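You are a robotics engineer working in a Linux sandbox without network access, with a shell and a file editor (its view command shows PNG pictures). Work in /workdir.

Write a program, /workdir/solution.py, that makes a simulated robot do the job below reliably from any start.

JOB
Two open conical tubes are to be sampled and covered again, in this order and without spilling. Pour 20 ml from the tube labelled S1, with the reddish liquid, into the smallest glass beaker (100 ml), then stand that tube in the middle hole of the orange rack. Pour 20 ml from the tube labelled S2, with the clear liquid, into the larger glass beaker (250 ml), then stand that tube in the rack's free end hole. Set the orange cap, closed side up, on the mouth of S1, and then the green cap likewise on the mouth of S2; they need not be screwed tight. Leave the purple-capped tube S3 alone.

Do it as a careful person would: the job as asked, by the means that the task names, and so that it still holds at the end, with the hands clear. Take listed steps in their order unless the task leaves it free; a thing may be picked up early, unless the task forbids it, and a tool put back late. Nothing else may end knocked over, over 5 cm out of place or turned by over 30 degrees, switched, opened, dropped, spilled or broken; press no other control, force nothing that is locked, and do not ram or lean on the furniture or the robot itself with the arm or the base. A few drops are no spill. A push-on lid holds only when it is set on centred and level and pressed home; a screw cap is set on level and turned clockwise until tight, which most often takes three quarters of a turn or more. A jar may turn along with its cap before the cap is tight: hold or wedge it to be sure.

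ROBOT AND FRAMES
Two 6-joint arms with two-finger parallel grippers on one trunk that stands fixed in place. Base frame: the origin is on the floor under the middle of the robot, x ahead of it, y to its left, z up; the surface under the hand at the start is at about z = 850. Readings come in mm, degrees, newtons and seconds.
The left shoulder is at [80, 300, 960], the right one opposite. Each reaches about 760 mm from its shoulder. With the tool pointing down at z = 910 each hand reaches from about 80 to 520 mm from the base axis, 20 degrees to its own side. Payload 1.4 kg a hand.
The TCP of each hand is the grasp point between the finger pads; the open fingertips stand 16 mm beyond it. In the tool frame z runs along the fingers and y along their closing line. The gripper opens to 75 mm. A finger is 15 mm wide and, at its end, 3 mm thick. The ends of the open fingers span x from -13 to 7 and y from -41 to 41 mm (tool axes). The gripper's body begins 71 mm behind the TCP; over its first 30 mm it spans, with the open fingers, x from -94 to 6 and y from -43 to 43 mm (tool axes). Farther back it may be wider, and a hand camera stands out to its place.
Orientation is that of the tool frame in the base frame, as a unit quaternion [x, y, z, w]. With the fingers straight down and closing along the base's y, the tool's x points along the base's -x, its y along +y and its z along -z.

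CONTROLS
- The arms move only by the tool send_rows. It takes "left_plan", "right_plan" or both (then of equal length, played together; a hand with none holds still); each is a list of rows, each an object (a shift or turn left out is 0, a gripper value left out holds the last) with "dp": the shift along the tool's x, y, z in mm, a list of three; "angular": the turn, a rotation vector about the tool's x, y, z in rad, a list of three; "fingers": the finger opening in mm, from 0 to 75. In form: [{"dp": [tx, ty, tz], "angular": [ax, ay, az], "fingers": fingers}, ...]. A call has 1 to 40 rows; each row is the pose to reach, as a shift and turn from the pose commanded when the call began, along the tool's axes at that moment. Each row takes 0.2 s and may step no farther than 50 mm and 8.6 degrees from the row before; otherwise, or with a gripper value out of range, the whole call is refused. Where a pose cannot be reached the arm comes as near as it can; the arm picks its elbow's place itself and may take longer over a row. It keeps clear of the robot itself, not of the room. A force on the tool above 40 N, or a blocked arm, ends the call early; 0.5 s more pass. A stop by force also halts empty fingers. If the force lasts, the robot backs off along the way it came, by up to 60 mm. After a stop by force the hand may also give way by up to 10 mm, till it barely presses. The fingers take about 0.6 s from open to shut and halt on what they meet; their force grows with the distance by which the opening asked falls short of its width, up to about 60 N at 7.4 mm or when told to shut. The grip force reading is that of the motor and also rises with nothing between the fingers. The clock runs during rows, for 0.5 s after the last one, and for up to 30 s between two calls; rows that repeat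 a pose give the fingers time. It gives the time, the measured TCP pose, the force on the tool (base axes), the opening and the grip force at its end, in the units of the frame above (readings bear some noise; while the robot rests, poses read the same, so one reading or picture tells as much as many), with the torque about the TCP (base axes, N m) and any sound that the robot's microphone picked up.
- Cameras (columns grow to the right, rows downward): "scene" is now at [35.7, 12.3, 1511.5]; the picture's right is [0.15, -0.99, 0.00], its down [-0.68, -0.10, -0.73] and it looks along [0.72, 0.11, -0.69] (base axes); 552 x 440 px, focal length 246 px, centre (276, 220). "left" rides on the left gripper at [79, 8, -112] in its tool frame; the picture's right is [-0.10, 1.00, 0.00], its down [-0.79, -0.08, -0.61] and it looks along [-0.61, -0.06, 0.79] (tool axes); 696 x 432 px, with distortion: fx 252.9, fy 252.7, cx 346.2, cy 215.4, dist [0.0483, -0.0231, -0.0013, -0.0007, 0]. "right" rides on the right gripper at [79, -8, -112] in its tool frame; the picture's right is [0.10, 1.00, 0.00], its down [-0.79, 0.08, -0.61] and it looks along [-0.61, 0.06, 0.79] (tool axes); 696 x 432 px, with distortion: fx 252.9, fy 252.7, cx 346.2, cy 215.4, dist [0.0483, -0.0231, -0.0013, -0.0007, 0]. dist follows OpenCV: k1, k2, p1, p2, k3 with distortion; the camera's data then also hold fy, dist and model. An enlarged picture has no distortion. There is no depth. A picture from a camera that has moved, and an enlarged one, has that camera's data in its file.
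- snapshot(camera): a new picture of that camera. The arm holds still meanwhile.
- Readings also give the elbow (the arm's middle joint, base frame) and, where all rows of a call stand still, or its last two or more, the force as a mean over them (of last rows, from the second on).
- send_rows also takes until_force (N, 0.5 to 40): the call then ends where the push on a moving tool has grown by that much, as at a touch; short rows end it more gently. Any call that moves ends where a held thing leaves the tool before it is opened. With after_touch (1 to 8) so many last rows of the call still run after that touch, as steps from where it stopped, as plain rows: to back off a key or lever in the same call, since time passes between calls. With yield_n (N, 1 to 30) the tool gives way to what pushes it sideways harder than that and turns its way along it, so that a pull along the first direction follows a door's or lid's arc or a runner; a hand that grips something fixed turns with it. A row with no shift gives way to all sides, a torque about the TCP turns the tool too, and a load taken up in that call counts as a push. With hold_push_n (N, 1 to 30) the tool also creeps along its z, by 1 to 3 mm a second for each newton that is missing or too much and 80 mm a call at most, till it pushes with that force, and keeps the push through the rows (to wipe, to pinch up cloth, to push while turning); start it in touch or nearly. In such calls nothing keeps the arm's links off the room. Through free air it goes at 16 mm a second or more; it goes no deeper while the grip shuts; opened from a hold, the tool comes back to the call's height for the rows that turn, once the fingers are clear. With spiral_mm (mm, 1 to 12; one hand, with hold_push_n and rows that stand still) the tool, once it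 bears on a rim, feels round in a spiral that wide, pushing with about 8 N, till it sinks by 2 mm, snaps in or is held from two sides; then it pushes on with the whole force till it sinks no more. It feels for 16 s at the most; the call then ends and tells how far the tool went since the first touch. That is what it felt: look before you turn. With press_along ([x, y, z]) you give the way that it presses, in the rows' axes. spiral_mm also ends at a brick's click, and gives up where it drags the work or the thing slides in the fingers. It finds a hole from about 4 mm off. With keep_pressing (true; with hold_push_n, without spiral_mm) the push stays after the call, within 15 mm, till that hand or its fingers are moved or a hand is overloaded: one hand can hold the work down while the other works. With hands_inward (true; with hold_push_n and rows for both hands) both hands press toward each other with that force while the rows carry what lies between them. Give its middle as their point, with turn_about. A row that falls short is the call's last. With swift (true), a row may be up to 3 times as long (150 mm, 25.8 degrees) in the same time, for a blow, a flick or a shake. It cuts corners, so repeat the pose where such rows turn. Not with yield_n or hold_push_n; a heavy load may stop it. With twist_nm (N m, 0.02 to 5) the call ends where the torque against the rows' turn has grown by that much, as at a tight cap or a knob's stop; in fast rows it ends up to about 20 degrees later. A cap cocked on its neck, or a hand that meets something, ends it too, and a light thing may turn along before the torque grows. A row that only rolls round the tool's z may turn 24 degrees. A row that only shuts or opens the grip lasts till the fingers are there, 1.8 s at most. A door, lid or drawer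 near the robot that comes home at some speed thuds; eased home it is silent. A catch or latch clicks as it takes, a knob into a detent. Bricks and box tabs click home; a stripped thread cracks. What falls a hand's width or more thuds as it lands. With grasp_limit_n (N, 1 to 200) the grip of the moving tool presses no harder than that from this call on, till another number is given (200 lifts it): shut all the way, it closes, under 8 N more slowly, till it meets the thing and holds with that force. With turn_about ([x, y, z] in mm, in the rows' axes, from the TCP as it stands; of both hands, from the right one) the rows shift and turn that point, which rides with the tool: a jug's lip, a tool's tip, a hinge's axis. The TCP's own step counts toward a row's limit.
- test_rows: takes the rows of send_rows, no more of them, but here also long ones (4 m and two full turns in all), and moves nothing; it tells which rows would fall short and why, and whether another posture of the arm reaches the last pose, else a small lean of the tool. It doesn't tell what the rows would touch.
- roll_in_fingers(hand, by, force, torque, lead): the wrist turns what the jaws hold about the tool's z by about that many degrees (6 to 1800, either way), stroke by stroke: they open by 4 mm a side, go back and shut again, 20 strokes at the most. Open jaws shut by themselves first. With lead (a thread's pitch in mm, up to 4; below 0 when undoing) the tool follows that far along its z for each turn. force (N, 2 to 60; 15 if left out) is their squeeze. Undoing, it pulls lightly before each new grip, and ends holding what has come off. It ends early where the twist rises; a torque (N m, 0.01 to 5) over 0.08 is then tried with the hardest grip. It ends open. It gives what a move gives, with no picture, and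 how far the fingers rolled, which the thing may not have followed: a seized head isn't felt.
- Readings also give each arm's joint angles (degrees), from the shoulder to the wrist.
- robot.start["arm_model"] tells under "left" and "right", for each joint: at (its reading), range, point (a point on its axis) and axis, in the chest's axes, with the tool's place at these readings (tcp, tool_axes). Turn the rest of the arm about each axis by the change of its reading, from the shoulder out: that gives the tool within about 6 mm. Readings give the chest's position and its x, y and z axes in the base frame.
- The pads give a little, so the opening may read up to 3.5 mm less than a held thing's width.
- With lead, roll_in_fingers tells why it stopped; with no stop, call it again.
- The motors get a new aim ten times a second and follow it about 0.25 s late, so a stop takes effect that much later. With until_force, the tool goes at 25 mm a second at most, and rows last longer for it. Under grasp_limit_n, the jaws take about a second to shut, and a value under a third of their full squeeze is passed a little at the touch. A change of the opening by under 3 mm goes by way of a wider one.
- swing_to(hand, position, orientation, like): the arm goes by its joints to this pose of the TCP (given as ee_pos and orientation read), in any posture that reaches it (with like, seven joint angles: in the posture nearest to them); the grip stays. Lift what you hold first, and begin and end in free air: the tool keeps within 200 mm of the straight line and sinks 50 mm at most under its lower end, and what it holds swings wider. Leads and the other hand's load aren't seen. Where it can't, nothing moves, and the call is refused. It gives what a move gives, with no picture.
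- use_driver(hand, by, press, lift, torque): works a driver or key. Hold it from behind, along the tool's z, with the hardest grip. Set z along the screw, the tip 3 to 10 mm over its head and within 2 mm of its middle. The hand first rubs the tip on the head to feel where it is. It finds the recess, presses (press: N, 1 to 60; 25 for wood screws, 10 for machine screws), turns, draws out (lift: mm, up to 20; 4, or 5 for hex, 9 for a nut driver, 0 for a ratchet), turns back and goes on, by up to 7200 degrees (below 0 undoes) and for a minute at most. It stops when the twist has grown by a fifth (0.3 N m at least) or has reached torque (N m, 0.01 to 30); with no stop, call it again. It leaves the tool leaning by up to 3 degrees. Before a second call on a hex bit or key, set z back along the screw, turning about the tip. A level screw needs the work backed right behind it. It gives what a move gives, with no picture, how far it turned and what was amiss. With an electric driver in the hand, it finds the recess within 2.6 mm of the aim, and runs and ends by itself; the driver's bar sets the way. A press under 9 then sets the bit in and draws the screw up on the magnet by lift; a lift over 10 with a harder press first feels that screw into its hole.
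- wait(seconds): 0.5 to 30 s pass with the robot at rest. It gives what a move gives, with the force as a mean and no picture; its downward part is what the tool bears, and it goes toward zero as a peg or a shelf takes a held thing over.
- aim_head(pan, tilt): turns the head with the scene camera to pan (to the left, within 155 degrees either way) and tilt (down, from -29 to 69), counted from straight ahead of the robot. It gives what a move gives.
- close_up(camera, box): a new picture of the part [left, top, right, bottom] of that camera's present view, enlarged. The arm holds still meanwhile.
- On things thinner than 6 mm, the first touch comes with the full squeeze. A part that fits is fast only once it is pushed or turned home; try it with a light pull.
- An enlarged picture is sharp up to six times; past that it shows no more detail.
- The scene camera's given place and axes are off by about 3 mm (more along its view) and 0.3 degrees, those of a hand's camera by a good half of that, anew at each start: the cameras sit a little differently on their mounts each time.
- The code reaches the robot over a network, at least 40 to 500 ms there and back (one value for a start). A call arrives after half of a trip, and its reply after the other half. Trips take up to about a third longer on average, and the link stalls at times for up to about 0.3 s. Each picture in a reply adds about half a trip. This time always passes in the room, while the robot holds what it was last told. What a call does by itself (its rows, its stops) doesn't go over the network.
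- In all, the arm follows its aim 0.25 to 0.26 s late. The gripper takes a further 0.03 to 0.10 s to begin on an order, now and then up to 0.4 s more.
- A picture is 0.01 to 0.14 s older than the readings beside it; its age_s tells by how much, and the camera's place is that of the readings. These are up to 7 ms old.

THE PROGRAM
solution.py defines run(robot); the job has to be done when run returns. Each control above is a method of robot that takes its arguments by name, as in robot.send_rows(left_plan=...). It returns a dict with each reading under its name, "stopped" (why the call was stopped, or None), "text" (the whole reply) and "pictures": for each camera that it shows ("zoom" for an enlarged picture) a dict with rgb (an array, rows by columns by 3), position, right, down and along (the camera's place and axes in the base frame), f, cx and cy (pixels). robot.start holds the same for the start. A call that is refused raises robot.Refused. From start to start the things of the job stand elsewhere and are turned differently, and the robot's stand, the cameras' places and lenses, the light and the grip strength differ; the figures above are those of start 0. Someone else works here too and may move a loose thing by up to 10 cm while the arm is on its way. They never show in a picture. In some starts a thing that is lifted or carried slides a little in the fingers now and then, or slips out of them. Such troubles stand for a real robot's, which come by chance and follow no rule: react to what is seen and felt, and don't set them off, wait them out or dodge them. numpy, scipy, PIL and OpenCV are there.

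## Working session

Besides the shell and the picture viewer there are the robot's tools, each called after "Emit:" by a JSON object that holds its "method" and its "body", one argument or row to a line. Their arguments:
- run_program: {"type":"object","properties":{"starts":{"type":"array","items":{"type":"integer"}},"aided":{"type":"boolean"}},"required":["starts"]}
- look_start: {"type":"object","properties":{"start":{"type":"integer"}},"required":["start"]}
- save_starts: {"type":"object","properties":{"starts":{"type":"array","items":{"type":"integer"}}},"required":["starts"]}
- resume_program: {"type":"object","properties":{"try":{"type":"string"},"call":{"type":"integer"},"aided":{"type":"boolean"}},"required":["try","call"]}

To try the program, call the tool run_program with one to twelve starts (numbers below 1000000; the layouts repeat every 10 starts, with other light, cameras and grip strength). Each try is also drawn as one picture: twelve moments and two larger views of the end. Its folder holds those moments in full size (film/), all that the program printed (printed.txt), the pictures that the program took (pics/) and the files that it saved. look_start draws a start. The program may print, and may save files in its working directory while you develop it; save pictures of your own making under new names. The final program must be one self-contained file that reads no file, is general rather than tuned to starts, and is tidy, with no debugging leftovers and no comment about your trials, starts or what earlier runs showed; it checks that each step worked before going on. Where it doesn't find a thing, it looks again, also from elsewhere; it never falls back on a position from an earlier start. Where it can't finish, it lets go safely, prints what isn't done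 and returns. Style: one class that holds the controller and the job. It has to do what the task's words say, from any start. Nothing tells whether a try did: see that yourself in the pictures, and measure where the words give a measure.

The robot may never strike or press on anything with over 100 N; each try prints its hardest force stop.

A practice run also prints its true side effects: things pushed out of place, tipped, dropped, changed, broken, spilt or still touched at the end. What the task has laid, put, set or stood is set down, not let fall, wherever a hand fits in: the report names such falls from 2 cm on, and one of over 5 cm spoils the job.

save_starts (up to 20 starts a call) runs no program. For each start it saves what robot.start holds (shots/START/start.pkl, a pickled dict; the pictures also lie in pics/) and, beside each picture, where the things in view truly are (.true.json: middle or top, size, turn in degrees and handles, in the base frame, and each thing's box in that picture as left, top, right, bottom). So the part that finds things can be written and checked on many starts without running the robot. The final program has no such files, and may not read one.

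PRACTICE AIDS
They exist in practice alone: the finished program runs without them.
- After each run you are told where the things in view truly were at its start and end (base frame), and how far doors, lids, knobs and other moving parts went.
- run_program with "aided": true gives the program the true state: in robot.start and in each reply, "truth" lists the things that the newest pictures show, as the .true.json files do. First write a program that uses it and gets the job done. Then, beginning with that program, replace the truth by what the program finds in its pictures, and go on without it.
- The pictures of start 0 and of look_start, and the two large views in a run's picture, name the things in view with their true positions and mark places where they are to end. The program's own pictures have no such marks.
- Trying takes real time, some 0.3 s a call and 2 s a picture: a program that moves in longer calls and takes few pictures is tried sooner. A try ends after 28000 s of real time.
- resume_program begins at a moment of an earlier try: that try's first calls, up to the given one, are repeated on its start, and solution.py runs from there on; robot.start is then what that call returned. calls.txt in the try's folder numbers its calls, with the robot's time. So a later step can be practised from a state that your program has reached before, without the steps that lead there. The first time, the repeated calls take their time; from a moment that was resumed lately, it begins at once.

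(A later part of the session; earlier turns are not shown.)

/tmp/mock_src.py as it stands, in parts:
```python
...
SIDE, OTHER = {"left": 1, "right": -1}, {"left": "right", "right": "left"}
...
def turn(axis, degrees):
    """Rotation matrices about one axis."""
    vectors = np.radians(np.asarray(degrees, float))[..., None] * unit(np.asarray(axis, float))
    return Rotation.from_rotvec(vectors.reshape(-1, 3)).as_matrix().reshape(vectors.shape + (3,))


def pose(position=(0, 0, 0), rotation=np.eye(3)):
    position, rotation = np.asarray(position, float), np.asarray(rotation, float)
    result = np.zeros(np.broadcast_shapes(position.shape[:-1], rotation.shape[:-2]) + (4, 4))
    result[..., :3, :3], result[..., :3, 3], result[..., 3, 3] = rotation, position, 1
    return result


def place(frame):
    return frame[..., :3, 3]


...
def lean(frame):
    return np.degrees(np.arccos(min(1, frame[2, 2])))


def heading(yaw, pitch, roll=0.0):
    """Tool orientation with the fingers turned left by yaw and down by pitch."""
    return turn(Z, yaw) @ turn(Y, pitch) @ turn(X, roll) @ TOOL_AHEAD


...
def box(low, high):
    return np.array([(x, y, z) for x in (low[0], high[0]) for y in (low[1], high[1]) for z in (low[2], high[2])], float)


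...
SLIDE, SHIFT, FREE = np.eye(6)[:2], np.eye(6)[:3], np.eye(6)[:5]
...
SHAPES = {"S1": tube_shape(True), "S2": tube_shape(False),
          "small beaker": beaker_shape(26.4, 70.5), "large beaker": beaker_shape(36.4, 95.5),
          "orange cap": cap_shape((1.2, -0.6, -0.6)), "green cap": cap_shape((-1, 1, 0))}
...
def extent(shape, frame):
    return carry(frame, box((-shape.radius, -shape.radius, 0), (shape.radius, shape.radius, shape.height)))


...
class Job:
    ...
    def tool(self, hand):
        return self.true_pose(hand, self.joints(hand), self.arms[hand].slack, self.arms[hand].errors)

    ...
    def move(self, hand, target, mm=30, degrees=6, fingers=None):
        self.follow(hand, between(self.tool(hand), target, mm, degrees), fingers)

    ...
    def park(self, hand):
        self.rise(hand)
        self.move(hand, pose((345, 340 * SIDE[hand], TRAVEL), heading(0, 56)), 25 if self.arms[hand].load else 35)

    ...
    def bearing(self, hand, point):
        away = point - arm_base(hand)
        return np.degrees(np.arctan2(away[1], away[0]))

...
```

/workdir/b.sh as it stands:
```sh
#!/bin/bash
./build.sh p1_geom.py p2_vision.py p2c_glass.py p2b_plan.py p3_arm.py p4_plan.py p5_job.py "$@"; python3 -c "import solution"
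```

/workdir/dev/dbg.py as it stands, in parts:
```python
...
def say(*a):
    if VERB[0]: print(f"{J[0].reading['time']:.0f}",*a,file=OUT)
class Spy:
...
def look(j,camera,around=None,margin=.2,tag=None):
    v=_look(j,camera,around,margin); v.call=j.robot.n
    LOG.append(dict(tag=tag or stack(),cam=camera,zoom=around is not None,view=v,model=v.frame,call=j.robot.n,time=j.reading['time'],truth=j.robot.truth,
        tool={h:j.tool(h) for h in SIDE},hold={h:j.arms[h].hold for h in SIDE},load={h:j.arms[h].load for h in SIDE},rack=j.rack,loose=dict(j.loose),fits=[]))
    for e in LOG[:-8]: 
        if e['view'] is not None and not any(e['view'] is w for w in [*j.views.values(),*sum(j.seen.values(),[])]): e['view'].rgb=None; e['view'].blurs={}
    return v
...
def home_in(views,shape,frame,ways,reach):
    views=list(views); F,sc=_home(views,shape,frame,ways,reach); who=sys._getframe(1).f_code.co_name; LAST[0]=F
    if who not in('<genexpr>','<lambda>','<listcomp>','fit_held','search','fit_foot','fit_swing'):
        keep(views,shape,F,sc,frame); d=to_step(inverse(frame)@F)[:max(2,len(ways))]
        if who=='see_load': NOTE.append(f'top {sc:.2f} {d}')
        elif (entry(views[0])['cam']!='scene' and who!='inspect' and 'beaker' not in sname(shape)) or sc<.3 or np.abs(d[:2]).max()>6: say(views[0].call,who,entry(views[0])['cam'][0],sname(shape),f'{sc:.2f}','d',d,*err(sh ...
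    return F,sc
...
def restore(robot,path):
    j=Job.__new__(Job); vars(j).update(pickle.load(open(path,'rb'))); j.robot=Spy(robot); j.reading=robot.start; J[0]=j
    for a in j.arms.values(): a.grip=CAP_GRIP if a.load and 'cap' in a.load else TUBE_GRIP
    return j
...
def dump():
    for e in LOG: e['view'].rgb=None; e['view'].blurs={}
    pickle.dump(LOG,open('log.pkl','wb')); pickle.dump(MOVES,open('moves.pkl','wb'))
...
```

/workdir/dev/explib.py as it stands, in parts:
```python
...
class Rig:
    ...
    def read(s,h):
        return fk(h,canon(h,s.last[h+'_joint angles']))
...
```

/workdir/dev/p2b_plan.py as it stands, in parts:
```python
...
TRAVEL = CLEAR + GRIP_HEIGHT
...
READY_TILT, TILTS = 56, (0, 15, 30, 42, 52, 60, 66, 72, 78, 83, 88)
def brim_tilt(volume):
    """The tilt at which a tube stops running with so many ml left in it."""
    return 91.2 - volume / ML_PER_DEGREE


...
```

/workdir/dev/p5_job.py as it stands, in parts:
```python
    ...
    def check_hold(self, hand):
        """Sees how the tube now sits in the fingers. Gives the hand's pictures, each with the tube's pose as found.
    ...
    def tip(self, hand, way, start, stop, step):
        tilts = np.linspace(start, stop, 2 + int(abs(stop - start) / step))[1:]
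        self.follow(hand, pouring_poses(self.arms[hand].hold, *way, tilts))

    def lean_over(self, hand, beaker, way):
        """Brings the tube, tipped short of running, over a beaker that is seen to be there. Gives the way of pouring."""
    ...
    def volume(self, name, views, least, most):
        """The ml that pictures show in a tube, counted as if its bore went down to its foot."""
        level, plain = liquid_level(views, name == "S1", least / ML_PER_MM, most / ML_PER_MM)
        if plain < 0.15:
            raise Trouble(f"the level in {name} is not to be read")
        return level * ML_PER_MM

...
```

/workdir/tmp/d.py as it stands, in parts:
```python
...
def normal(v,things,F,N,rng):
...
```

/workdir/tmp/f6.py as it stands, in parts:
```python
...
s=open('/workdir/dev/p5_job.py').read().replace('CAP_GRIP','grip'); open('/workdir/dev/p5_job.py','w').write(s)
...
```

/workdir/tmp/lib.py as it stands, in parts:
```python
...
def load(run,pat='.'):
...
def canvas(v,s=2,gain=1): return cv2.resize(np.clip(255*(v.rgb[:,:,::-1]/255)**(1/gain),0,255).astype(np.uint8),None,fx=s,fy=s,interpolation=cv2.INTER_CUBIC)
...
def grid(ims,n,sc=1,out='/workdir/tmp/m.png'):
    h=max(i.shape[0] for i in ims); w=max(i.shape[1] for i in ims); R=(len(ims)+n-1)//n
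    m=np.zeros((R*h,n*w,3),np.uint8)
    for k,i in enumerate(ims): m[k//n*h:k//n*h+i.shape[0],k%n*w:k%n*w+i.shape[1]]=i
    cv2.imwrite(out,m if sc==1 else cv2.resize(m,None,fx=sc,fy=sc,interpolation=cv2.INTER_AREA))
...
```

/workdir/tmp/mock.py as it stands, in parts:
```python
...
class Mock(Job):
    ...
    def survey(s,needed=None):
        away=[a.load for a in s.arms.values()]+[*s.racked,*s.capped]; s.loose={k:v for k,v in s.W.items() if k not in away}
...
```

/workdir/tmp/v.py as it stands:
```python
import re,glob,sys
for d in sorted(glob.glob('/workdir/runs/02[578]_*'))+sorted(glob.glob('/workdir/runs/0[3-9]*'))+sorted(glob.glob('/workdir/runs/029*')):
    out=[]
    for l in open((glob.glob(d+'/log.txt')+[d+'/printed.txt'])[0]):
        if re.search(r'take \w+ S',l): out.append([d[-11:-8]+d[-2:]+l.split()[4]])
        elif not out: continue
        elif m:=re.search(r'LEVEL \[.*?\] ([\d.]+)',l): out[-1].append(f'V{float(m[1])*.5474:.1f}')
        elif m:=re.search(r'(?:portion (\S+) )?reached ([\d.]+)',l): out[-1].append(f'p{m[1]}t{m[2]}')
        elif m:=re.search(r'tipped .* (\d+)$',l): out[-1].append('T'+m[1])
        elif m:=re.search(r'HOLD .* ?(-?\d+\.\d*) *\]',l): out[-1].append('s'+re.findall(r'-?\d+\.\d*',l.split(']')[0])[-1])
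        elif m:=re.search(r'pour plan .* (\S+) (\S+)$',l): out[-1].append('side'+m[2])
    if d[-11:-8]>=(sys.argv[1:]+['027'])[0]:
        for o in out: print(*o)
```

```bash
cd /workdir && cat > dev/e14.py <<'EOF'
def run(robot):
    j=J[0]=Job(Spy(robot))
    try:
        j.run()
        j.survey()
        for b in ('small beaker','large beaker'):
            F=j.loose[b]; j.look('scene',extent(SHAPES[b],F),0.1,tag='beaker')
            h='right' if place(F)[1]<place(j.rack)[1] else 'left'
            yaw=j.bearing(h,place(F)); T=pose(place(F)*[1,1,0]+(TRAVEL-10)*Z-130*(turn(Z,yaw)@X),heading(yaw,45))
            j.move(h,T,20); v=j.look(h,extent(SHAPES[b],F),0.1,tag='beaker'); v.found,sc=home_in([v],SHAPES[b],F,SLIDE,6); j.park(h)
    finally: say('calls',j.robot.n); dump()
EOF
./b.sh dbg.py e14.py; rm -f log.txt
```

```text
(no output)
```

Emit:
{"method": "run_program", "body": {
  "starts": [70,71,72,73]
}}

```text
start 70: the program ran to its end; ended at 609 s after 382 calls; force stops 0; side effects: none; picture: runs/031_start70/film.png
truly, at the start (base frame, mm): sample tube middle [608.0, -211.0, 906.0], turned -131.0 degrees; beaker middle [658.0, -113.0, 886.0], turned 34.0 degrees; tube rack hole 3 top [430.0, -50.0, 854.0], turned -90.0 degrees; sample tube middle [548.0, 138.0, 906.0], turned -178.0 degrees; beaker middle [541.0, 11.0, 898.0], turned -131.0 degrees; tube rack hole 1 top [430.0, 34.0, 854.0], turned -90.0 degrees; tube cap middle [460.0, 130.0, 856.0], turned -90.0 degrees; tube cap middle [480.0, 200.0, 856.0], turned -90.0 degrees; sample tube middle [430.0, -134.0, 910.0], turned -90.0 degrees; tube cap middle [430.0, -134.0, 964.0], turned -90.0 degrees; tube rack middle [430.0, -50.0, 877.0], turned -90.0 degrees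; tip drawer middle [575.0, 450.0, 716.0], slid to 0.0 (shut 0.0, open 380.0); sponge middle [750.0, -290.0, 866.0]; lab cleaner bottle trigger middle [743.0, -395.0, 1030.0], turned to -0.0 degrees (shut 0.0, open 20.0); pipette stand middle [740.0, 450.0, 959.0], turned -90.0 degrees; hand pipette middle [740.0, 450.0, 985.0], turned -90.0 degrees
truly, at the end (base frame, mm): sample tube middle [434.0, -52.0, 910.0], turned -121.0 degrees; beaker middle [658.0, -113.0, 886.0], turned 35.0 degrees; tube rack hole 3 top [433.0, -52.0, 854.0], turned -91.0 degrees; sample tube middle [435.0, 31.0, 910.0], turned 165.0 degrees; beaker middle [541.0, 11.0, 898.0], turned -130.0 degrees; tube rack hole 1 top [434.0, 32.0, 854.0], turned -91.0 degrees; tube cap middle [434.0, -52.0, 968.0], turned -65.0 degrees; tube cap middle [435.0, 31.0, 968.0], turned -113.0 degrees; tube cap middle [432.0, -136.0, 964.0], turned -91.0 degrees; sample tube middle [432.0, -136.0, 910.0], turned -91.0 degrees; tube rack middle [433.0, -52.0, 877.0], turned -91.0 degrees; pipette plunger middle [740.0, 450.0, 1096.0], slid to -0.0 (shut 0.0, open 14.0); hand pipette middle [740.0, 450.0, 985.0], turned -90.0 degrees; lab cleaner bottle trigger middle [743.0, -395.0, 1030.0], turned to -0.0 degrees (shut 0.0, open 20.0); tip drawer middle [575.0, 450.0, 716.0], slid to 0.0 (shut 0.0, open 380.0); pipette stand middle [740.0, 450.0, 959.0], turned -90.0 degrees
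truly, parts that move: tip drawer slides from 0 (shut) to 380 (open) mm: 0 at the start, 0 to 0 on the way, 0 at the end; lab cleaner bottle trigger turns from 0 (shut) to 20 (open) degrees: -0 at the start, -0 to -0 on the way, -0 at the end; dial turns from 0 (shut) to 355 (open) degrees: 0 at the start, 0 to 0 on the way, 0 at the end; pipette plunger slides from 0 (shut) to 14 (open) mm: -0 at the start, -0 to -0 on the way, -0 at the end; heater dial turns from 0 (shut) to 140 (open) degrees: 0 at the start, 0 to 0 on the way, 0 at the end; vortex speed dial turns from 0 (shut) to 120 (open) degrees: 0 at the start, 0 to 0 on the way, 0 at the end; heater switch turns from 0 (shut) to 24 (open) degrees: -0 at the start, -0 to -0 on the way, -0 at the end; vortex switch turns from 0 (shut) to 24 (open) degrees: -0 at the start, -0 to -0 on the way, -0 at the end
20.2 ml of S1 are in the small beaker.
21.6 ml of S2 are in the large beaker.
Both tubes are sampled, in the rack and covered.

start 71: the program ran to its end; ended at 607 s after 374 calls; force stops 0; side effects: none; picture: runs/031_start71/film.png
truly, at the start (base frame, mm): sample tube middle [504.0, -146.0, 906.0], turned -13.0 degrees; beaker middle [588.0, -86.0, 886.0], turned -41.0 degrees; tube rack hole 3 top [430.0, 0.0, 854.0], turned -90.0 degrees; sample tube middle [623.0, 158.0, 906.0], turned 54.0 degrees; beaker middle [555.0, 37.0, 898.0], turned 23.0 degrees; tube rack hole 1 top [430.0, 84.0, 854.0], turned -90.0 degrees; tube cap middle [460.0, 180.0, 856.0], turned -90.0 degrees; tube cap middle [480.0, 250.0, 856.0], turned -90.0 degrees; sample tube middle [430.0, -84.0, 910.0], turned -90.0 degrees; tube cap middle [430.0, -84.0, 964.0], turned -90.0 degrees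; tube rack middle [430.0, 0.0, 877.0], turned -90.0 degrees; tip drawer middle [575.0, 500.0, 716.0], slid to 0.0 (shut 0.0, open 380.0); sponge middle [750.0, -240.0, 866.0]; lab cleaner bottle trigger middle [743.0, -345.0, 1030.0], turned to -0.0 degrees (shut 0.0, open 20.0); lab cleaner bottle middle [770.0, -360.0, 962.0], turned -30.0 degrees; pipette stand middle [740.0, 500.0, 959.0], turned -90.0 degrees
truly, at the end (base frame, mm): sample tube middle [434.0, -1.0, 910.0], turned -65.0 degrees; beaker middle [588.0, -86.0, 886.0], turned -41.0 degrees; tube rack hole 3 top [434.0, -1.0, 854.0], turned -90.0 degrees; sample tube middle [435.0, 83.0, 910.0], turned 36.0 degrees; beaker middle [555.0, 37.0, 898.0], turned 23.0 degrees; tube rack hole 1 top [434.0, 83.0, 854.0], turned -90.0 degrees; tube cap middle [434.0, -1.0, 968.0], turned -59.0 degrees; tube cap middle [435.0, 83.0, 968.0], turned -114.0 degrees; tube cap middle [433.0, -85.0, 964.0], turned -91.0 degrees; sample tube middle [433.0, -85.0, 910.0], turned -91.0 degrees; lab cleaner bottle trigger middle [743.0, -345.0, 1030.0], turned to -0.0 degrees (shut 0.0, open 20.0); tube rack middle [434.0, -1.0, 877.0], turned -90.0 degrees; pipette plunger middle [740.0, 500.0, 1096.0], slid to -0.0 (shut 0.0, open 14.0); hand pipette middle [740.0, 500.0, 985.0], turned -90.0 degrees; tip drawer middle [575.0, 500.0, 716.0], slid to 0.0 (shut 0.0, open 380.0)
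truly, parts that move: tip drawer slides from 0 (shut) to 380 (open) mm: 0 at the start, 0 to 0 on the way, 0 at the end; lab cleaner bottle trigger turns from 0 (shut) to 20 (open) degrees: -0 at the start, -0 to -0 on the way, -0 at the end; dial turns from 0 (shut) to 355 (open) degrees: 0 at the start, 0 to 0 on the way, 0 at the end; pipette plunger slides from 0 (shut) to 14 (open) mm: -0 at the start, -0 to -0 on the way, -0 at the end; vortex switch turns from 0 (shut) to 24 (open) degrees: -0 at the start, -0 to -0 on the way, -0 at the end; vortex speed dial turns from 0 (shut) to 120 (open) degrees: 0 at the start, 0 to 0 on the way, 0 at the end; heater switch turns from 0 (shut) to 24 (open) degrees: -0 at the start, -0 to -0 on the way, -0 at the end; tube drawer slides from 0 (shut) to 380 (open) mm: 0 at the start, 0 to 0 on the way, 0 at the end
19.5 ml of S1 are in the small beaker.
19.8 ml of S2 are in the large beaker.
Both tubes are sampled, in the rack and covered.

start 72: the program ran to its end; ended at 712 s after 380 calls; force stops 0; side effects: none; picture: runs/031_start72/film.png
truly, at the start (base frame, mm): sample tube middle [599.0, -274.0, 906.0], turned -150.0 degrees; beaker middle [618.0, -115.0, 886.0], turned 157.0 degrees; sample tube middle [463.0, 99.0, 906.0], turned 27.0 degrees; beaker middle [489.0, 10.0, 898.0], turned -69.0 degrees; tube rack hole 1 top [380.0, 34.0, 854.0], turned -90.0 degrees; tube cap middle [410.0, 130.0, 856.0], turned -90.0 degrees; tube cap middle [430.0, 200.0, 856.0], turned -90.0 degrees; sample tube middle [380.0, -134.0, 910.0], turned -90.0 degrees; tube cap middle [380.0, -134.0, 964.0], turned -90.0 degrees; tube rack middle [380.0, -50.0, 877.0], turned -90.0 degrees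; tip drawer middle [525.0, 450.0, 716.0], slid to 0.0 (shut 0.0, open 380.0); sponge middle [700.0, -290.0, 866.0]; pipette stand middle [690.0, 450.0, 959.0], turned -90.0 degrees; lab cleaner bottle trigger middle [693.0, -395.0, 1030.0], turned to -0.0 degrees (shut 0.0, open 20.0); hand pipette middle [690.0, 450.0, 985.0], turned -90.0 degrees; lab cleaner bottle middle [720.0, -410.0, 962.0], turned -30.0 degrees
truly, at the end (base frame, mm): sample tube middle [383.0, -50.0, 910.0], turned -137.0 degrees; beaker middle [618.0, -115.0, 886.0], turned 157.0 degrees; tube rack hole 3 top [384.0, -52.0, 854.0], turned -91.0 degrees; sample tube middle [386.0, 32.0, 910.0], turned 44.0 degrees; beaker middle [489.0, 10.0, 898.0], turned -69.0 degrees; tube rack hole 1 top [386.0, 32.0, 854.0], turned -91.0 degrees; tube cap middle [383.0, -50.0, 968.0], turned -73.0 degrees; tube cap middle [386.0, 32.0, 968.0], turned -115.0 degrees; tube cap middle [382.0, -135.0, 964.0], turned -91.0 degrees; sample tube middle [382.0, -135.0, 910.0], turned -91.0 degrees; tube rack middle [384.0, -52.0, 877.0], turned -91.0 degrees; lab cleaner bottle trigger middle [693.0, -395.0, 1030.0], turned to -0.0 degrees (shut 0.0, open 20.0); pipette plunger middle [690.0, 450.0, 1096.0], slid to -0.0 (shut 0.0, open 14.0); hand pipette middle [690.0, 450.0, 985.0], turned -90.0 degrees; pipette stand middle [690.0, 450.0, 959.0], turned -90.0 degrees; lab cleaner bottle middle [720.0, -410.0, 962.0], turned -30.0 degrees
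truly, parts that move: tip drawer slides from 0 (shut) to 380 (open) mm: 0 at the start, 0 to 0 on the way, 0 at the end; lab cleaner bottle trigger turns from 0 (shut) to 20 (open) degrees: -0 at the start, -0 to -0 on the way, -0 at the end; dial turns from 0 (shut) to 355 (open) degrees: 0 at the start, 0 to 0 on the way, 0 at the end; pipette plunger slides from 0 (shut) to 14 (open) mm: -0 at the start, -0 to -0 on the way, -0 at the end; balance switch turns from 0 (shut) to 24 (open) degrees: -0 at the start, -0 to -0 on the way, -0 at the end; heater dial turns from 0 (shut) to 140 (open) degrees: 0 at the start, 0 to 0 on the way, 0 at the end; vortex speed dial turns from 0 (shut) to 120 (open) degrees: 0 at the start, 0 to 0 on the way, 0 at the end; heater switch turns from 0 (shut) to 24 (open) degrees: -0 at the start, -0 to -0 on the way, -0 at the end
19.0 ml of S1 are in the small beaker.
21.5 ml of S2 are in the large beaker.
Both tubes are sampled, in the rack and covered.

start 73: the program ran to its end; ended at 618 s after 401 calls; force stops 0; side effects: none; picture: runs/031_start73/film.png
truly, at the start (base frame, mm): sample tube middle [509.0, -277.0, 906.0], turned 148.0 degrees; beaker middle [666.0, -135.0, 886.0], turned 155.0 degrees; tube rack hole 3 top [430.0, -50.0, 854.0], turned -90.0 degrees; sample tube middle [594.0, 124.0, 906.0], turned 96.0 degrees; beaker middle [563.0, 28.0, 898.0], turned 140.0 degrees; tube rack hole 1 top [430.0, 34.0, 854.0], turned -90.0 degrees; tube cap middle [460.0, 130.0, 856.0], turned -90.0 degrees; tube cap middle [480.0, 200.0, 856.0], turned -90.0 degrees; sample tube middle [430.0, -134.0, 910.0], turned -90.0 degrees; tube cap middle [430.0, -134.0, 964.0], turned -90.0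 degrees; tube rack middle [430.0, -50.0, 877.0], turned -90.0 degrees; tip drawer middle [575.0, 450.0, 716.0], slid to 0.0 (shut 0.0, open 380.0); pipette stand middle [740.0, 450.0, 959.0], turned -90.0 degrees; hand pipette middle [740.0, 450.0, 985.0], turned -90.0 degrees; tube drawer middle [571.0, 450.0, 539.0], slid to 0.0 (shut 0.0, open 380.0); sponge middle [750.0, -290.0, 866.0]
truly, at the end (base frame, mm): sample tube middle [433.0, -50.0, 910.0], turned 161.0 degrees; beaker middle [666.0, -135.0, 886.0], turned 155.0 degrees; tube rack hole 3 top [434.0, -52.0, 854.0], turned -91.0 degrees; sample tube middle [436.0, 32.0, 910.0], turned 104.0 degrees; beaker middle [563.0, 28.0, 898.0], turned 140.0 degrees; tube rack hole 1 top [435.0, 32.0, 854.0], turned -91.0 degrees; tube cap middle [433.0, -50.0, 968.0], turned -68.0 degrees; tube cap middle [436.0, 32.0, 968.0], turned -113.0 degrees; tube cap middle [432.0, -136.0, 964.0], turned -91.0 degrees; sample tube middle [432.0, -136.0, 910.0], turned -91.0 degrees; tube rack middle [434.0, -52.0, 877.0], turned -91.0 degrees; lab cleaner bottle trigger middle [743.0, -395.0, 1030.0], turned to -0.0 degrees (shut 0.0, open 20.0); pipette plunger middle [740.0, 450.0, 1096.0], slid to -0.0 (shut 0.0, open 14.0); hand pipette middle [740.0, 450.0, 985.0], turned -90.0 degrees; tip drawer middle [575.0, 450.0, 716.0], slid to 0.0 (shut 0.0, open 380.0)
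truly, parts that move: tip drawer slides from 0 (shut) to 380 (open) mm: 0 at the start, 0 to 0 on the way, 0 at the end; tube drawer slides from 0 (shut) to 380 (open) mm: 0 at the start, 0 to 0 on the way, 0 at the end; lab cleaner bottle trigger turns from 0 (shut) to 20 (open) degrees: -0 at the start, -0 to -0 on the way, -0 at the end; pipette plunger slides from 0 (shut) to 14 (open) mm: -0 at the start, -0 to -0 on the way, -0 at the end; dial turns from 0 (shut) to 355 (open) degrees: 0 at the start, 0 to 0 on the way, 0 at the end; heater dial turns from 0 (shut) to 140 (open) degrees: 0 at the start, 0 to 0 on the way, 0 at the end; vortex speed dial turns from 0 (shut) to 120 (open) degrees: 0 at the start, 0 to 0 on the way, 0 at the end; heater switch turns from 0 (shut) to 24 (open) degrees: -0 at the start, -0 to -0 on the way, -0 at the end
21.2 ml of S1 are in the small beaker.
22.3 ml of S2 are in the large beaker.
Both tubes are sampled, in the rack and covered.
```

```bash
cd /workdir; python3 tmp/v.py 031; cat tmp/show.py; grep -h -E "TROUBLE|LOWER|CAP|INSPECT" runs/031_*/log.txt
```

```text
03170S1 V36.4 s-1.1 side-48 p11.5t80.2 s-0.9 V24.0 p7.1t82.9 s-0.7 V16.2
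03170S2 V41.2 s-1. side-48 p11.5t78.0 s-1.2 V30.9 p9.3t81.7 s-1.4 V24.2 p2.9t82.9 s-1.2 V19.5
03171S1 V36.2 s-0.4 side48 p11.5t80.0 s-0.7 V26.9 p10.2t84.0 s-0.8 V17.4 p1.0t84.4 s-0.9 V16.7
03171S2 V41.2 s-0.1 side-56 p11.5t78.1 s-0.2 V30.8 p9.1t81.9 s-0.2 V22.7 p1.3t82.5 s-0.2 V21.3
03172S1 V36.5 s-1. side-56 p11.5t80.2 s-1. V22.8 p5.9t82.9 s-0.8 V17.5
03172S2 V41.4 s0.4 side-56 p11.5t77.9 s0.1 V30.9 p8.9t81.8 s0.3 V23.5 p1.8t82.6 s0.2 V19.9
03173S1 V36.5 s-0.5 side-56 p11.5t80.0 s-0.7 V25.7 p8.8t83.5 s-0.8 V17.7 p1.0t83.9 s-0.8 V15.3
03173S2 V41.3 s-1.3 side48 p11.5t78.2 s-1.4 V25.7 p3.9t79.8 s-1.5 V24.6 p3.1t81.1 s-1.4 V19.0
exec(open('/workdir/tmp/lib.py').read())
# RUN REGEX NCOLS SCALE [crop width] [nomarks]
run,pat=sys.argv[1:3]; n=int(sys.argv[3]); sc=float(sys.argv[4]); cw=int(sys.argv[5]) if len(sys.argv)>5 else 0
ALL=load(run,'^$'); ims=[]
fits=[f for e in pickle.load(open(glob.glob(f'/workdir/runs/*{run}*')[-1]+'/log.pkl','rb')) for f in e['fits']]
for e in load(run,pat):
    v=e['view']; im=canvas(v,sc) if sc>=1 else cv2.resize(canvas(v,1),None,fx=sc,fy=sc,interpolation=cv2.INTER_AREA)
    if len(sys.argv)<7:
        for f in fits:
            if e['call'] in f['calls']: draw(v,shape_of(f['name']),f['frame'],im,sc)
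        if e.get('rackfit') is not None: pts(im,rack_outline(v,e['rackfit'])[1],(255,0,0),sc,1)
    if e['cam']!='scene': im=im[::-1,::-1].copy()
    if cw: a=int((im.shape[1]-cw*sc)/2); im=im[:,a:a+int(cw*sc)].copy()
    cv2.putText(im,f"{e['call']} {e['tag'].split('/')[-1]}",(4,14),0,0.5,(255,0,255),2); ims.append(im)
print(len(ims)); grid(ims,n)
211 LOWER True 2.2 [-0.2, -1.8, 2.4]
241 INSPECT S1 [ 0.  -0.6 -6.7] 0.6
403 LOWER True 0.1 [0.0, 0.2, 2.2]
433 INSPECT S2 [-1.6 -1.2 -8.9] 1.3
481 CAP True
511 INSPECT S1 [-1.2  0.   0.3] 0.2
560 CAP True
591 INSPECT S2 [-1.7 -0.7  0.4] 0.2
221 LOWER True 0.8 [-0.5, -0.7, 1.5]
251 INSPECT S1 [ 3.1  0.1 -7.7] 3.0
410 LOWER True 0.0 [0.0, -0.4, 2.1]
440 INSPECT S2 [ 1.7 -0.2 -4.1] 1.4
489 CAP True
518 INSPECT S1 [-1.7  0.1  0.4] 0.3
563 CAP True
592 INSPECT S2 [-1.4  0.7  0.6] 0.2
230 LOWER True 1.2 [-0.9, 0.4, 3.4]
265 INSPECT S1 [-0.8 -0.8 -8.3] 1.2
459 LOWER True -0.2 [-0.5, 0.7, 3.7]
492 INSPECT S2 [ 0.4  1.4 -8.5] 1.6
556 CAP True
592 INSPECT S1 [-3.3  1.8  0.3] 0.3
659 CAP True
694 INSPECT S2 [-2.1 -0.3  0.4] 0.2
223 LOWER True 0.8 [0.1, -0.4, 2.0]
252 INSPECT S1 [-0.7 -2.6 -9.1] 1.7
429 LOWER True -0.4 [0.9, 0.3, 2.3]
458 INSPECT S2 [ 0.7 -0.5 -4.1] 0.6
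504 CAP True
532 INSPECT S1 [-3.1  1.7  0.4] 0.3
576 CAP True
603 INSPECT S2 [-0.3 -0.1  0.3] 0.3
```

```bash
cd /workdir && ls runs/031_start70/*.pkl runs/031_start72/*.pkl; cat > dev/e15.py <<'EOF'
def run(robot):
    import glob
    p=sorted(glob.glob('/workdir/runs/031_start70/job_*.pkl'),key=lambda s:int(s.split('_')[-1][:-4]))[0]
    j=restore(robot,p); h=next(k for k in SIDE if j.arms[k].load); a=j.arms[h]; n=a.load; b='small beaker'
    try:
        v=j.volume(n,j.seen[n],30,55); j.check_hold(h); way=None; bias=0
        for portion in (9,8,4.5):
            way=j.lean_over(h,b,way); brim=brim_tilt(v)+bias; end=brim+portion/2.3
            j.tip(h,way,READY_TILT,brim-3,2); j.tip(h,way,brim-3,end,.4); t0=j.reading['time']
            for k in range(12):
                w=j.look('scene',box(way[0]-[25,25,60],way[0]+[25,25,10]),0.1,tag='stream'); j.reading=j.robot.wait(seconds=.5); print(f"{j.reading['time']-t0:.1f}",end=' ')
            T=j.tool(h); j.tip(h,way,end,0,4)
            v=j.volume(n,j.check_hold(h),11,v+1); bias=lean(T@a.hold)-brim_tilt(v); print(f'{v:.1f} bias {bias:.2f}')
    finally: dump()
EOF
./b.sh dbg.py e15.py; rm -f log.txt; head -3 runs/031_start70/calls.txt; grep take runs/031_start70/log.txt
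```

```text
runs/031_start70/job_163.pkl
runs/031_start70/job_270.pkl
runs/031_start70/job_328.pkl
runs/031_start70/job_58.pkl
runs/031_start70/log.pkl
runs/031_start70/moves.pkl
runs/031_start72/job_148.pkl
runs/031_start72/job_262.pkl
runs/031_start72/job_321.pkl
runs/031_start72/job_57.pkl
runs/031_start72/log.pkl
runs/031_start72/moves.pkl
1 1.9 s send_rows
2 4.3 s send_rows
3 6.2 s send_rows
90 58 take right S1 True 26.5 60.6
265 163 take left S2 True 27.6 59.9
460 270 take left orange cap True 34.1 15.6
539 328 take left green cap True 33.9 13.1
```

```bash
cd /workdir && python3 tmp/show.py 031_start70 '^beaker' 2 1.4 0 x
```

```text
0Traceback (most recent call last):
  File "/workdir/tmp/show.py", line 15, in <module>
    print(len(ims)); grid(ims,n)
                     ~~~~^^^^^^^
  File "<string>", line 23, in grid
ValueError: max() iterable argument is empty
```

```bash
cd /workdir && cat tmp/lib.py; python3 - <<'EOF'
import pickle
L=pickle.load(open('/workdir/runs/031_start70/log.pkl','rb'))
print([(e['call'],e['tag']) for e in L[-8:]])
EOF
ls runs/031_start70/pics | tail -5; ls runs/031_start70/pics | wc -l
```

```text
import pickle,json,sys,glob,re,time
for f in ('p1_geom','p2_vision','p2c_glass','p2b_plan'): exec(open(f'/workdir/dev/{f}.py').read())
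TUBE_GRIP,CAP_GRIP=TUBE_GRIPS[0],CAP_GRIPS[0]
np.set_printoptions(precision=2,suppress=True,linewidth=170)
def load(run,pat='.'):
    run=glob.glob(f'/workdir/runs/*{run}*')[-1]
    L=pickle.load(open(f'{run}/log.pkl','rb')); out=[]
    F=sorted((p for p in glob.glob(f'{run}/pics/*.png') if not p.split('/')[-1].startswith('000')),key=lambda p:int(p.split('/')[-1].split('_')[0]))
    for k,e in enumerate(L):
        if 'call' not in e: 
            if 'view' in e: e['view'].rgb=e['view'].rgb.astype(np.float32); e['view'].blurs={}
            out.append(e); continue
        e['label']=f"{e['call']} {e['cam']} {'z' if e['zoom'] else 'w'} {e['tag']} {[v for v in e['load'].values() if v]}"; e['run']=run
        if re.search(pat,e['label']):
            f=F[k:]
            e['view'].rgb=cv2.imread(f[0])[:,:,::-1].astype(np.float32); e['view'].blurs={}; out.append(e)
    return out
def canvas(v,s=2,gain=1): return cv2.resize(np.clip(255*(v.rgb[:,:,::-1]/255)**(1/gain),0,255).astype(np.uint8),None,fx=s,fy=s,interpolation=cv2.INTER_CUBIC)
def pts(im,uv,col=(255,0,0),s=2,r=1):
    for u in np.reshape(uv,(-1,2)): cv2.circle(im,(int(round((u[0]+.5)*s-.5)),int(round((u[1]+.5)*s-.5))),r,col,-1)
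def poly(im,uv,col=(255,0,0),s=2,closed=False): cv2.polylines(im,[((uv+.5)*s*16-8).astype(np.int32)],closed,col,1,cv2.LINE_AA,4)
def grid(ims,n,sc=1,out='/workdir/tmp/m.png'):
    h=max(i.shape[0] for i in ims); w=max(i.shape[1] for i in ims); R=(len(ims)+n-1)//n
    m=np.zeros((R*h,n*w,3),np.uint8)
    for k,i in enumerate(ims): m[k//n*h:k//n*h+i.shape[0],k%n*w:k%n*w+i.shape[1]]=i
    cv2.imwrite(out,m if sc==1 else cv2.resize(m,None,fx=sc,fy=sc,interpolation=cv2.INTER_AREA))
def shape_of(n): return SHAPES.get(n) or (TUBE_TOP if n=='top' else TUBE_ENDS if n=='ends' else PURPLE_CAP)
def draw(v,shape,F,im,s,col=(0,255,0)): pts(im,project(v,carry(F,shape.edges(carry(inverse(F),place(v.frame)))[0])),col,s,1)
[(371, 'survey/find_rack'), (372, 'survey'), (373, 'survey'), (374, 'survey'), (375, 'beaker'), (377, 'beaker'), (379, 'beaker'), (381, 'beaker')]
421_zoom.png
423_zoom.json
423_zoom.png
425_zoom.json
425_zoom.png
360
```

Emit:
{"method": "resume_program", "body": {
  "try": "031_start70",
  "call": 58
}}

```text
start 70: the program ran to its end; ended at 241 s after 120 calls; force stops 0; side effects: sample is still touched; picture: runs/032_start70/film.png
truly, at the start (base frame, mm): sample tube middle [608.0, -211.0, 906.0], turned -131.0 degrees; beaker middle [658.0, -113.0, 886.0], turned 34.0 degrees; tube rack hole 3 top [430.0, -50.0, 854.0], turned -90.0 degrees; sample tube middle [548.0, 138.0, 906.0], turned -178.0 degrees; beaker middle [541.0, 11.0, 898.0], turned -131.0 degrees; tube rack hole 1 top [430.0, 34.0, 854.0], turned -90.0 degrees; tube cap middle [460.0, 130.0, 856.0], turned -90.0 degrees; tube cap middle [480.0, 200.0, 856.0], turned -90.0 degrees; sample tube middle [430.0, -134.0, 910.0], turned -90.0 degrees; tube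 cap middle [430.0, -134.0, 964.0], turned -90.0 degrees; tube rack middle [430.0, -50.0, 877.0], turned -90.0 degrees; tip drawer middle [575.0, 450.0, 716.0], slid to 0.0 (shut 0.0, open 380.0); sponge middle [750.0, -290.0, 866.0]; lab cleaner bottle trigger middle [743.0, -395.0, 1030.0], turned to -0.0 degrees (shut 0.0, open 20.0); pipette stand middle [740.0, 450.0, 959.0], turned -90.0 degrees; hand pipette middle [740.0, 450.0, 985.0], turned -90.0 degrees
truly, at the end (base frame, mm): sample tube middle [394.0, -292.0, 1056.0], turned -118.0 degrees; beaker middle [658.0, -113.0, 886.0], turned 34.0 degrees; tube rack hole 3 top [430.0, -50.0, 854.0], turned -90.0 degrees; sample tube middle [548.0, 138.0, 906.0], turned -178.0 degrees; beaker middle [541.0, 11.0, 898.0], turned -131.0 degrees; tube rack hole 1 top [430.0, 34.0, 854.0], turned -90.0 degrees; tube cap middle [460.0, 130.0, 856.0], turned -90.0 degrees; tube cap middle [480.0, 200.0, 856.0], turned -90.0 degrees; tube cap middle [430.0, -134.0, 964.0], turned -90.0 degrees; sample tube middle [430.0, -134.0, 910.0], turned -90.0 degrees; tube rack middle [430.0, -50.0, 877.0], turned -90.0 degrees; lab cleaner bottle trigger middle [743.0, -395.0, 1030.0], turned to -0.0 degrees (shut 0.0, open 20.0); sponge middle [750.0, -290.0, 866.0]; hand pipette middle [740.0, 450.0, 985.0], turned -90.0 degrees; lab cleaner bottle middle [770.0, -410.0, 962.0], turned -30.0 degrees; tip drawer middle [575.0, 450.0, 716.0], slid to 0.0 (shut 0.0, open 380.0)
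truly, parts that move: tip drawer slides from 0 (shut) to 380 (open) mm: 0 at the start, 0 to 0 on the way, 0 at the end; lab cleaner bottle trigger turns from 0 (shut) to 20 (open) degrees: -0 at the start, -0 to -0 on the way, -0 at the end; dial turns from 0 (shut) to 355 (open) degrees: 0 at the start, 0 to 0 on the way, 0 at the end; heater switch turns from 0 (shut) to 24 (open) degrees: -0 at the start, -0 to -0 on the way, -0 at the end; heater dial turns from 0 (shut) to 140 (open) degrees: 0 at the start, 0 to 0 on the way, 0 at the end
1.3 2.6 3.9 5.2 6.6 8.1 9.4 10.7 12.0 13.4 14.7 16.0 25.0 bias -1.20
1.3 2.6 4.0 5.3 6.6 7.9 9.2 10.5 11.8 13.2 14.5 15.8 17.4 bias -1.19
1.3 2.6 3.9 5.3 6.6 7.9 9.2 10.5 11.8 13.2 14.5 15.8 13.8 bias -0.92
```

```bash
cd /workdir && python3 tmp/show.py 032_start70 'stream' 12 0.5 220 x; grep -E "HOLD|LEVEL" runs/032_start70/log.txt
```

```text
36
90 LEVEL [40, 48] 66.5 0.30 66.1 66.7
99 2 HOLD 0.84 [-2.7  0.5 -0.8 -1. ] swing 0.79
150 44 HOLD 0.85 [-3.   0.3 -0.8 -0.8] swing 0.78
150 LEVEL [44, 46] 45.6 0.22 45.7 45.5
196 80 HOLD 0.85 [-3.1  0.2 -0.7 -0.6] swing 0.78
196 LEVEL [80, 82] 31.8 0.34 31.8 31.8
241 116 HOLD 0.85 [-3.1  0.2 -0.7 -0.6] swing 0.78
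241 LEVEL [116, 118] 25.2 0.32 25.5 24.5
```

View /workdir/tmp/m.png

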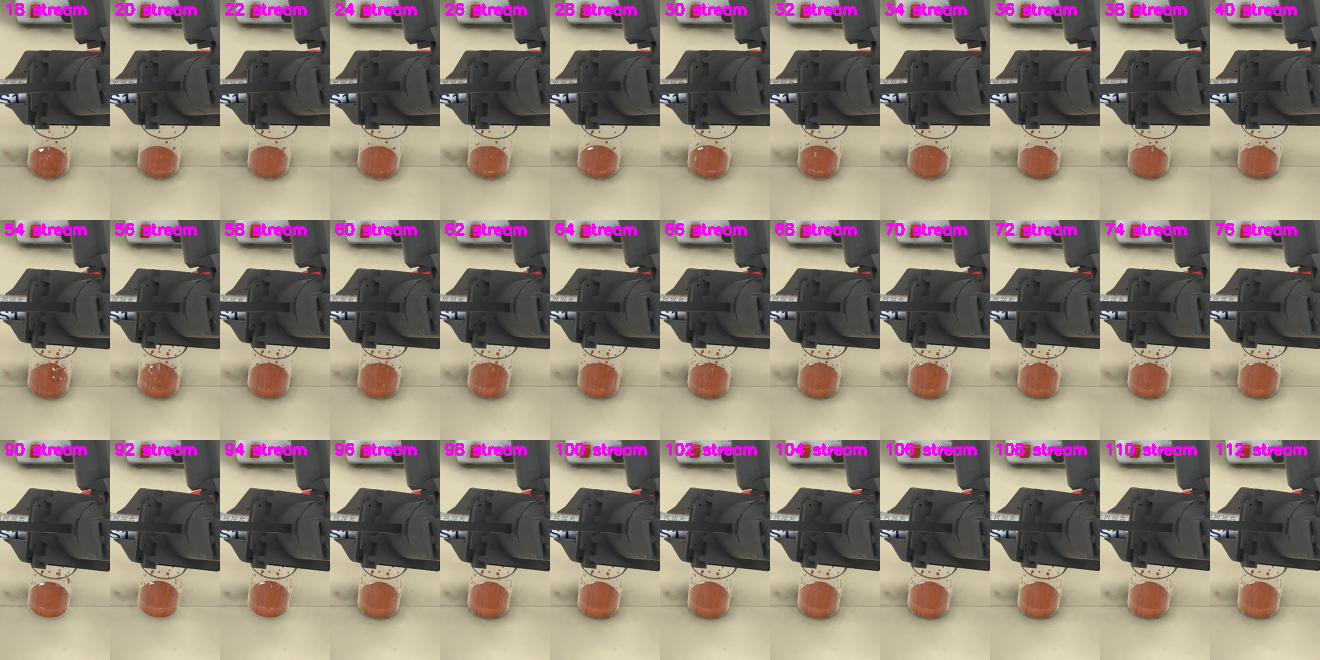

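```bash
cd /workdir && cat > tmp/w.py <<'EOF'
exec(open('/workdir/tmp/lib.py').read())
E=load('032_start70','stream'); ims=[]
for k,e in enumerate(E):
    im=canvas(e['view'],1)[230:370,205:320]; ims.append(im.copy())
grid(ims,12)
EOF
python3 tmp/w.py
```

```text
(no output)
```

View /workdir/tmp/m.png

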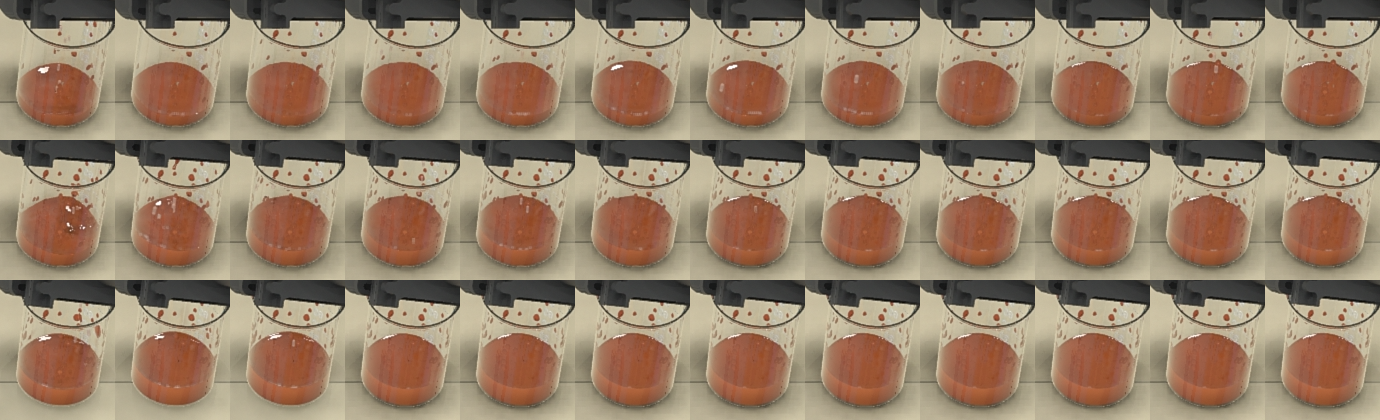

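```bash
cd /workdir && cat > tmp/sim_dose.py <<'EOF'
import numpy as np
B=lambda v:91.2-v/2.3
def one(r,short,share,w,thr,grow,N=10,first=8.5):
    v=full=r.choice([36.3,41.3]); m=v+r.normal(0,.15); mf=m; b0=r.normal(0,.8); bias=0; slidy=r.random()<.35; 
    for k in range(N):
        miss=20-(mf-m)
        if miss<thr+grow*k: return full-v,k
        p=miss-first if miss>13.5 else miss-short if miss>4.5+short else share*miss
        dab=p<4.5; end=B(m)+bias+p/2.3+1.5*dab; sw=0; tilt=end+r.normal(0,.22)
        if slidy and r.random()<.45:
            sw=-r.uniform(.5,4.5); f=r.choice([0,1,r.random()],p=[.4,.4,.2]); tilt+=sw*f; 
        d=tilt-B(v)-b0
        if dab: out=max(0,2.2*(d-1.55)+r.normal(0,.45)) if d>1.4 else 0
        else: out=2.3*(d+.25-abs(r.normal(0,.45))) if d>1.5+r.normal(0,.25) else 0
        v-=out; before=m; m=v+r.normal(0,.15); err=r.normal(0,.4 if sw else .1); b0+=err*(sw!=0)
        ran=before-m>.5; lag=1.5*dab if ran else 1.1
        least,most=sorted(end+s-B(m)-lag for s in (0,sw+err))
        if ran: seen=np.clip(bias,least,most); bias=min(seen,bias+w*(seen-bias))
        else: bias=max(bias,least)
    return full-v,N
for a in [(.5,.9,1,.6,.2),(.5,.7,.5,.6,.2),(1,.7,.5,.6,.2),(1.5,.7,.5,.6,.2),(1.5,.7,.5,.8,.15),(2,.7,.5,.8,.15),(2,.8,.5,.8,.15),(2,.7,.7,.8,.15),(3,.7,.5,.8,.15)]:
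    r=np.random.default_rng(0); R=np.array([one(r,*a) for _ in range(20000)]); e=R[:,0]-20
    print(a,f'mean {e.mean():.2f} sd {e.std():.2f} >1.5 {np.mean(abs(e)>1.5):.3f} >2 {np.mean(abs(e)>2):.4f} (+{np.mean(e>2):.4f}) >3 {np.mean(abs(e)>3):.4f} rounds {R[:,1].mean():.2f} out {np.mean(R[:,1]==10):.4f}')
EOF
python3 tmp/sim_dose.py
```

```text
(0.5, 0.9, 1, 0.6, 0.2) mean 0.23 sd 0.91 >1.5 0.097 >2 0.0401 (+0.0399) >3 0.0062 rounds 2.56 out 0.0000
(0.5, 0.7, 0.5, 0.6, 0.2) mean -0.11 sd 0.84 >1.5 0.060 >2 0.0205 (+0.0192) >3 0.0030 rounds 2.87 out 0.0004
(1, 0.7, 0.5, 0.6, 0.2) mean -0.19 sd 0.84 >1.5 0.056 >2 0.0174 (+0.0159) >3 0.0026 rounds 3.13 out 0.0008
(1.5, 0.7, 0.5, 0.6, 0.2) mean -0.25 sd 0.82 >1.5 0.057 >2 0.0153 (+0.0134) >3 0.0016 rounds 3.37 out 0.0004
(1.5, 0.7, 0.5, 0.8, 0.15) mean -0.28 sd 0.81 >1.5 0.053 >2 0.0138 (+0.0128) >3 0.0016 rounds 3.32 out 0.0005
(2, 0.7, 0.5, 0.8, 0.15) mean -0.31 sd 0.82 >1.5 0.056 >2 0.0143 (+0.0122) >3 0.0020 rounds 3.54 out 0.0016
(2, 0.8, 0.5, 0.8, 0.15) mean -0.24 sd 0.83 >1.5 0.056 >2 0.0173 (+0.0161) >3 0.0026 rounds 3.38 out 0.0008
(2, 0.7, 0.7, 0.8, 0.15) mean -0.26 sd 0.81 >1.5 0.051 >2 0.0140 (+0.0127) >3 0.0015 rounds 3.37 out 0.0003
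(3, 0.7, 0.5, 0.8, 0.15) mean -0.35 sd 0.83 >1.5 0.061 >2 0.0143 (+0.0122) >3 0.0016 rounds 3.81 out 0.0021
```

```bash
cd /workdir && sed -i 's/p=miss-first if miss>13.5 else miss-short if miss>4.5+short else share\*miss/p=min(short,share*miss)/; s/^for a in \[.*/for a in [(12,.7,.5,.8,.15),(12,.75,.5,.8,.15),(12,.8,.5,.8,.15),(20,.7,.5,.8,.15),(20,.75,.5,.8,.15),(20,.65,.5,.8,.15),(20,.7,.5,1,.1),(20,.7,.7,1,.1),(20,.7,1,1,.1),(20,.65,1,1,.1)]:/' tmp/sim_dose.py && python3 tmp/sim_dose.py; python3 tmp/show.py 031_start70 ' beaker ' 2 1.2 0 x
```

```text
(12, 0.7, 0.5, 0.8, 0.15) mean -0.34 sd 0.82 >1.5 0.058 >2 0.0143 (+0.0126) >3 0.0016 rounds 3.67 out 0.0014
(12, 0.75, 0.5, 0.8, 0.15) mean -0.28 sd 0.82 >1.5 0.057 >2 0.0154 (+0.0138) >3 0.0014 rounds 3.46 out 0.0014
(12, 0.8, 0.5, 0.8, 0.15) mean -0.23 sd 0.83 >1.5 0.056 >2 0.0177 (+0.0167) >3 0.0022 rounds 3.25 out 0.0007
(20, 0.7, 0.5, 0.8, 0.15) mean -0.29 sd 0.83 >1.5 0.057 >2 0.0150 (+0.0137) >3 0.0018 rounds 3.45 out 0.0010
(20, 0.75, 0.5, 0.8, 0.15) mean -0.22 sd 0.84 >1.5 0.055 >2 0.0169 (+0.0159) >3 0.0021 rounds 3.12 out 0.0010
(20, 0.65, 0.5, 0.8, 0.15) mean -0.37 sd 0.81 >1.5 0.060 >2 0.0124 (+0.0102) >3 0.0019 rounds 3.78 out 0.0022
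(20, 0.7, 0.5, 1, 0.1) mean -0.33 sd 0.82 >1.5 0.054 >2 0.0136 (+0.0128) >3 0.0016 rounds 3.40 out 0.0018
(20, 0.7, 0.7, 1, 0.1) mean -0.29 sd 0.80 >1.5 0.048 >2 0.0126 (+0.0118) >3 0.0015 rounds 3.26 out 0.0014
(20, 0.7, 1, 1, 0.1) mean -0.22 sd 0.81 >1.5 0.048 >2 0.0129 (+0.0126) >3 0.0017 rounds 3.09 out 0.0009
(20, 0.65, 1, 1, 0.1) mean -0.29 sd 0.80 >1.5 0.046 >2 0.0109 (+0.0099) >3 0.0013 rounds 3.45 out 0.0014
4
```

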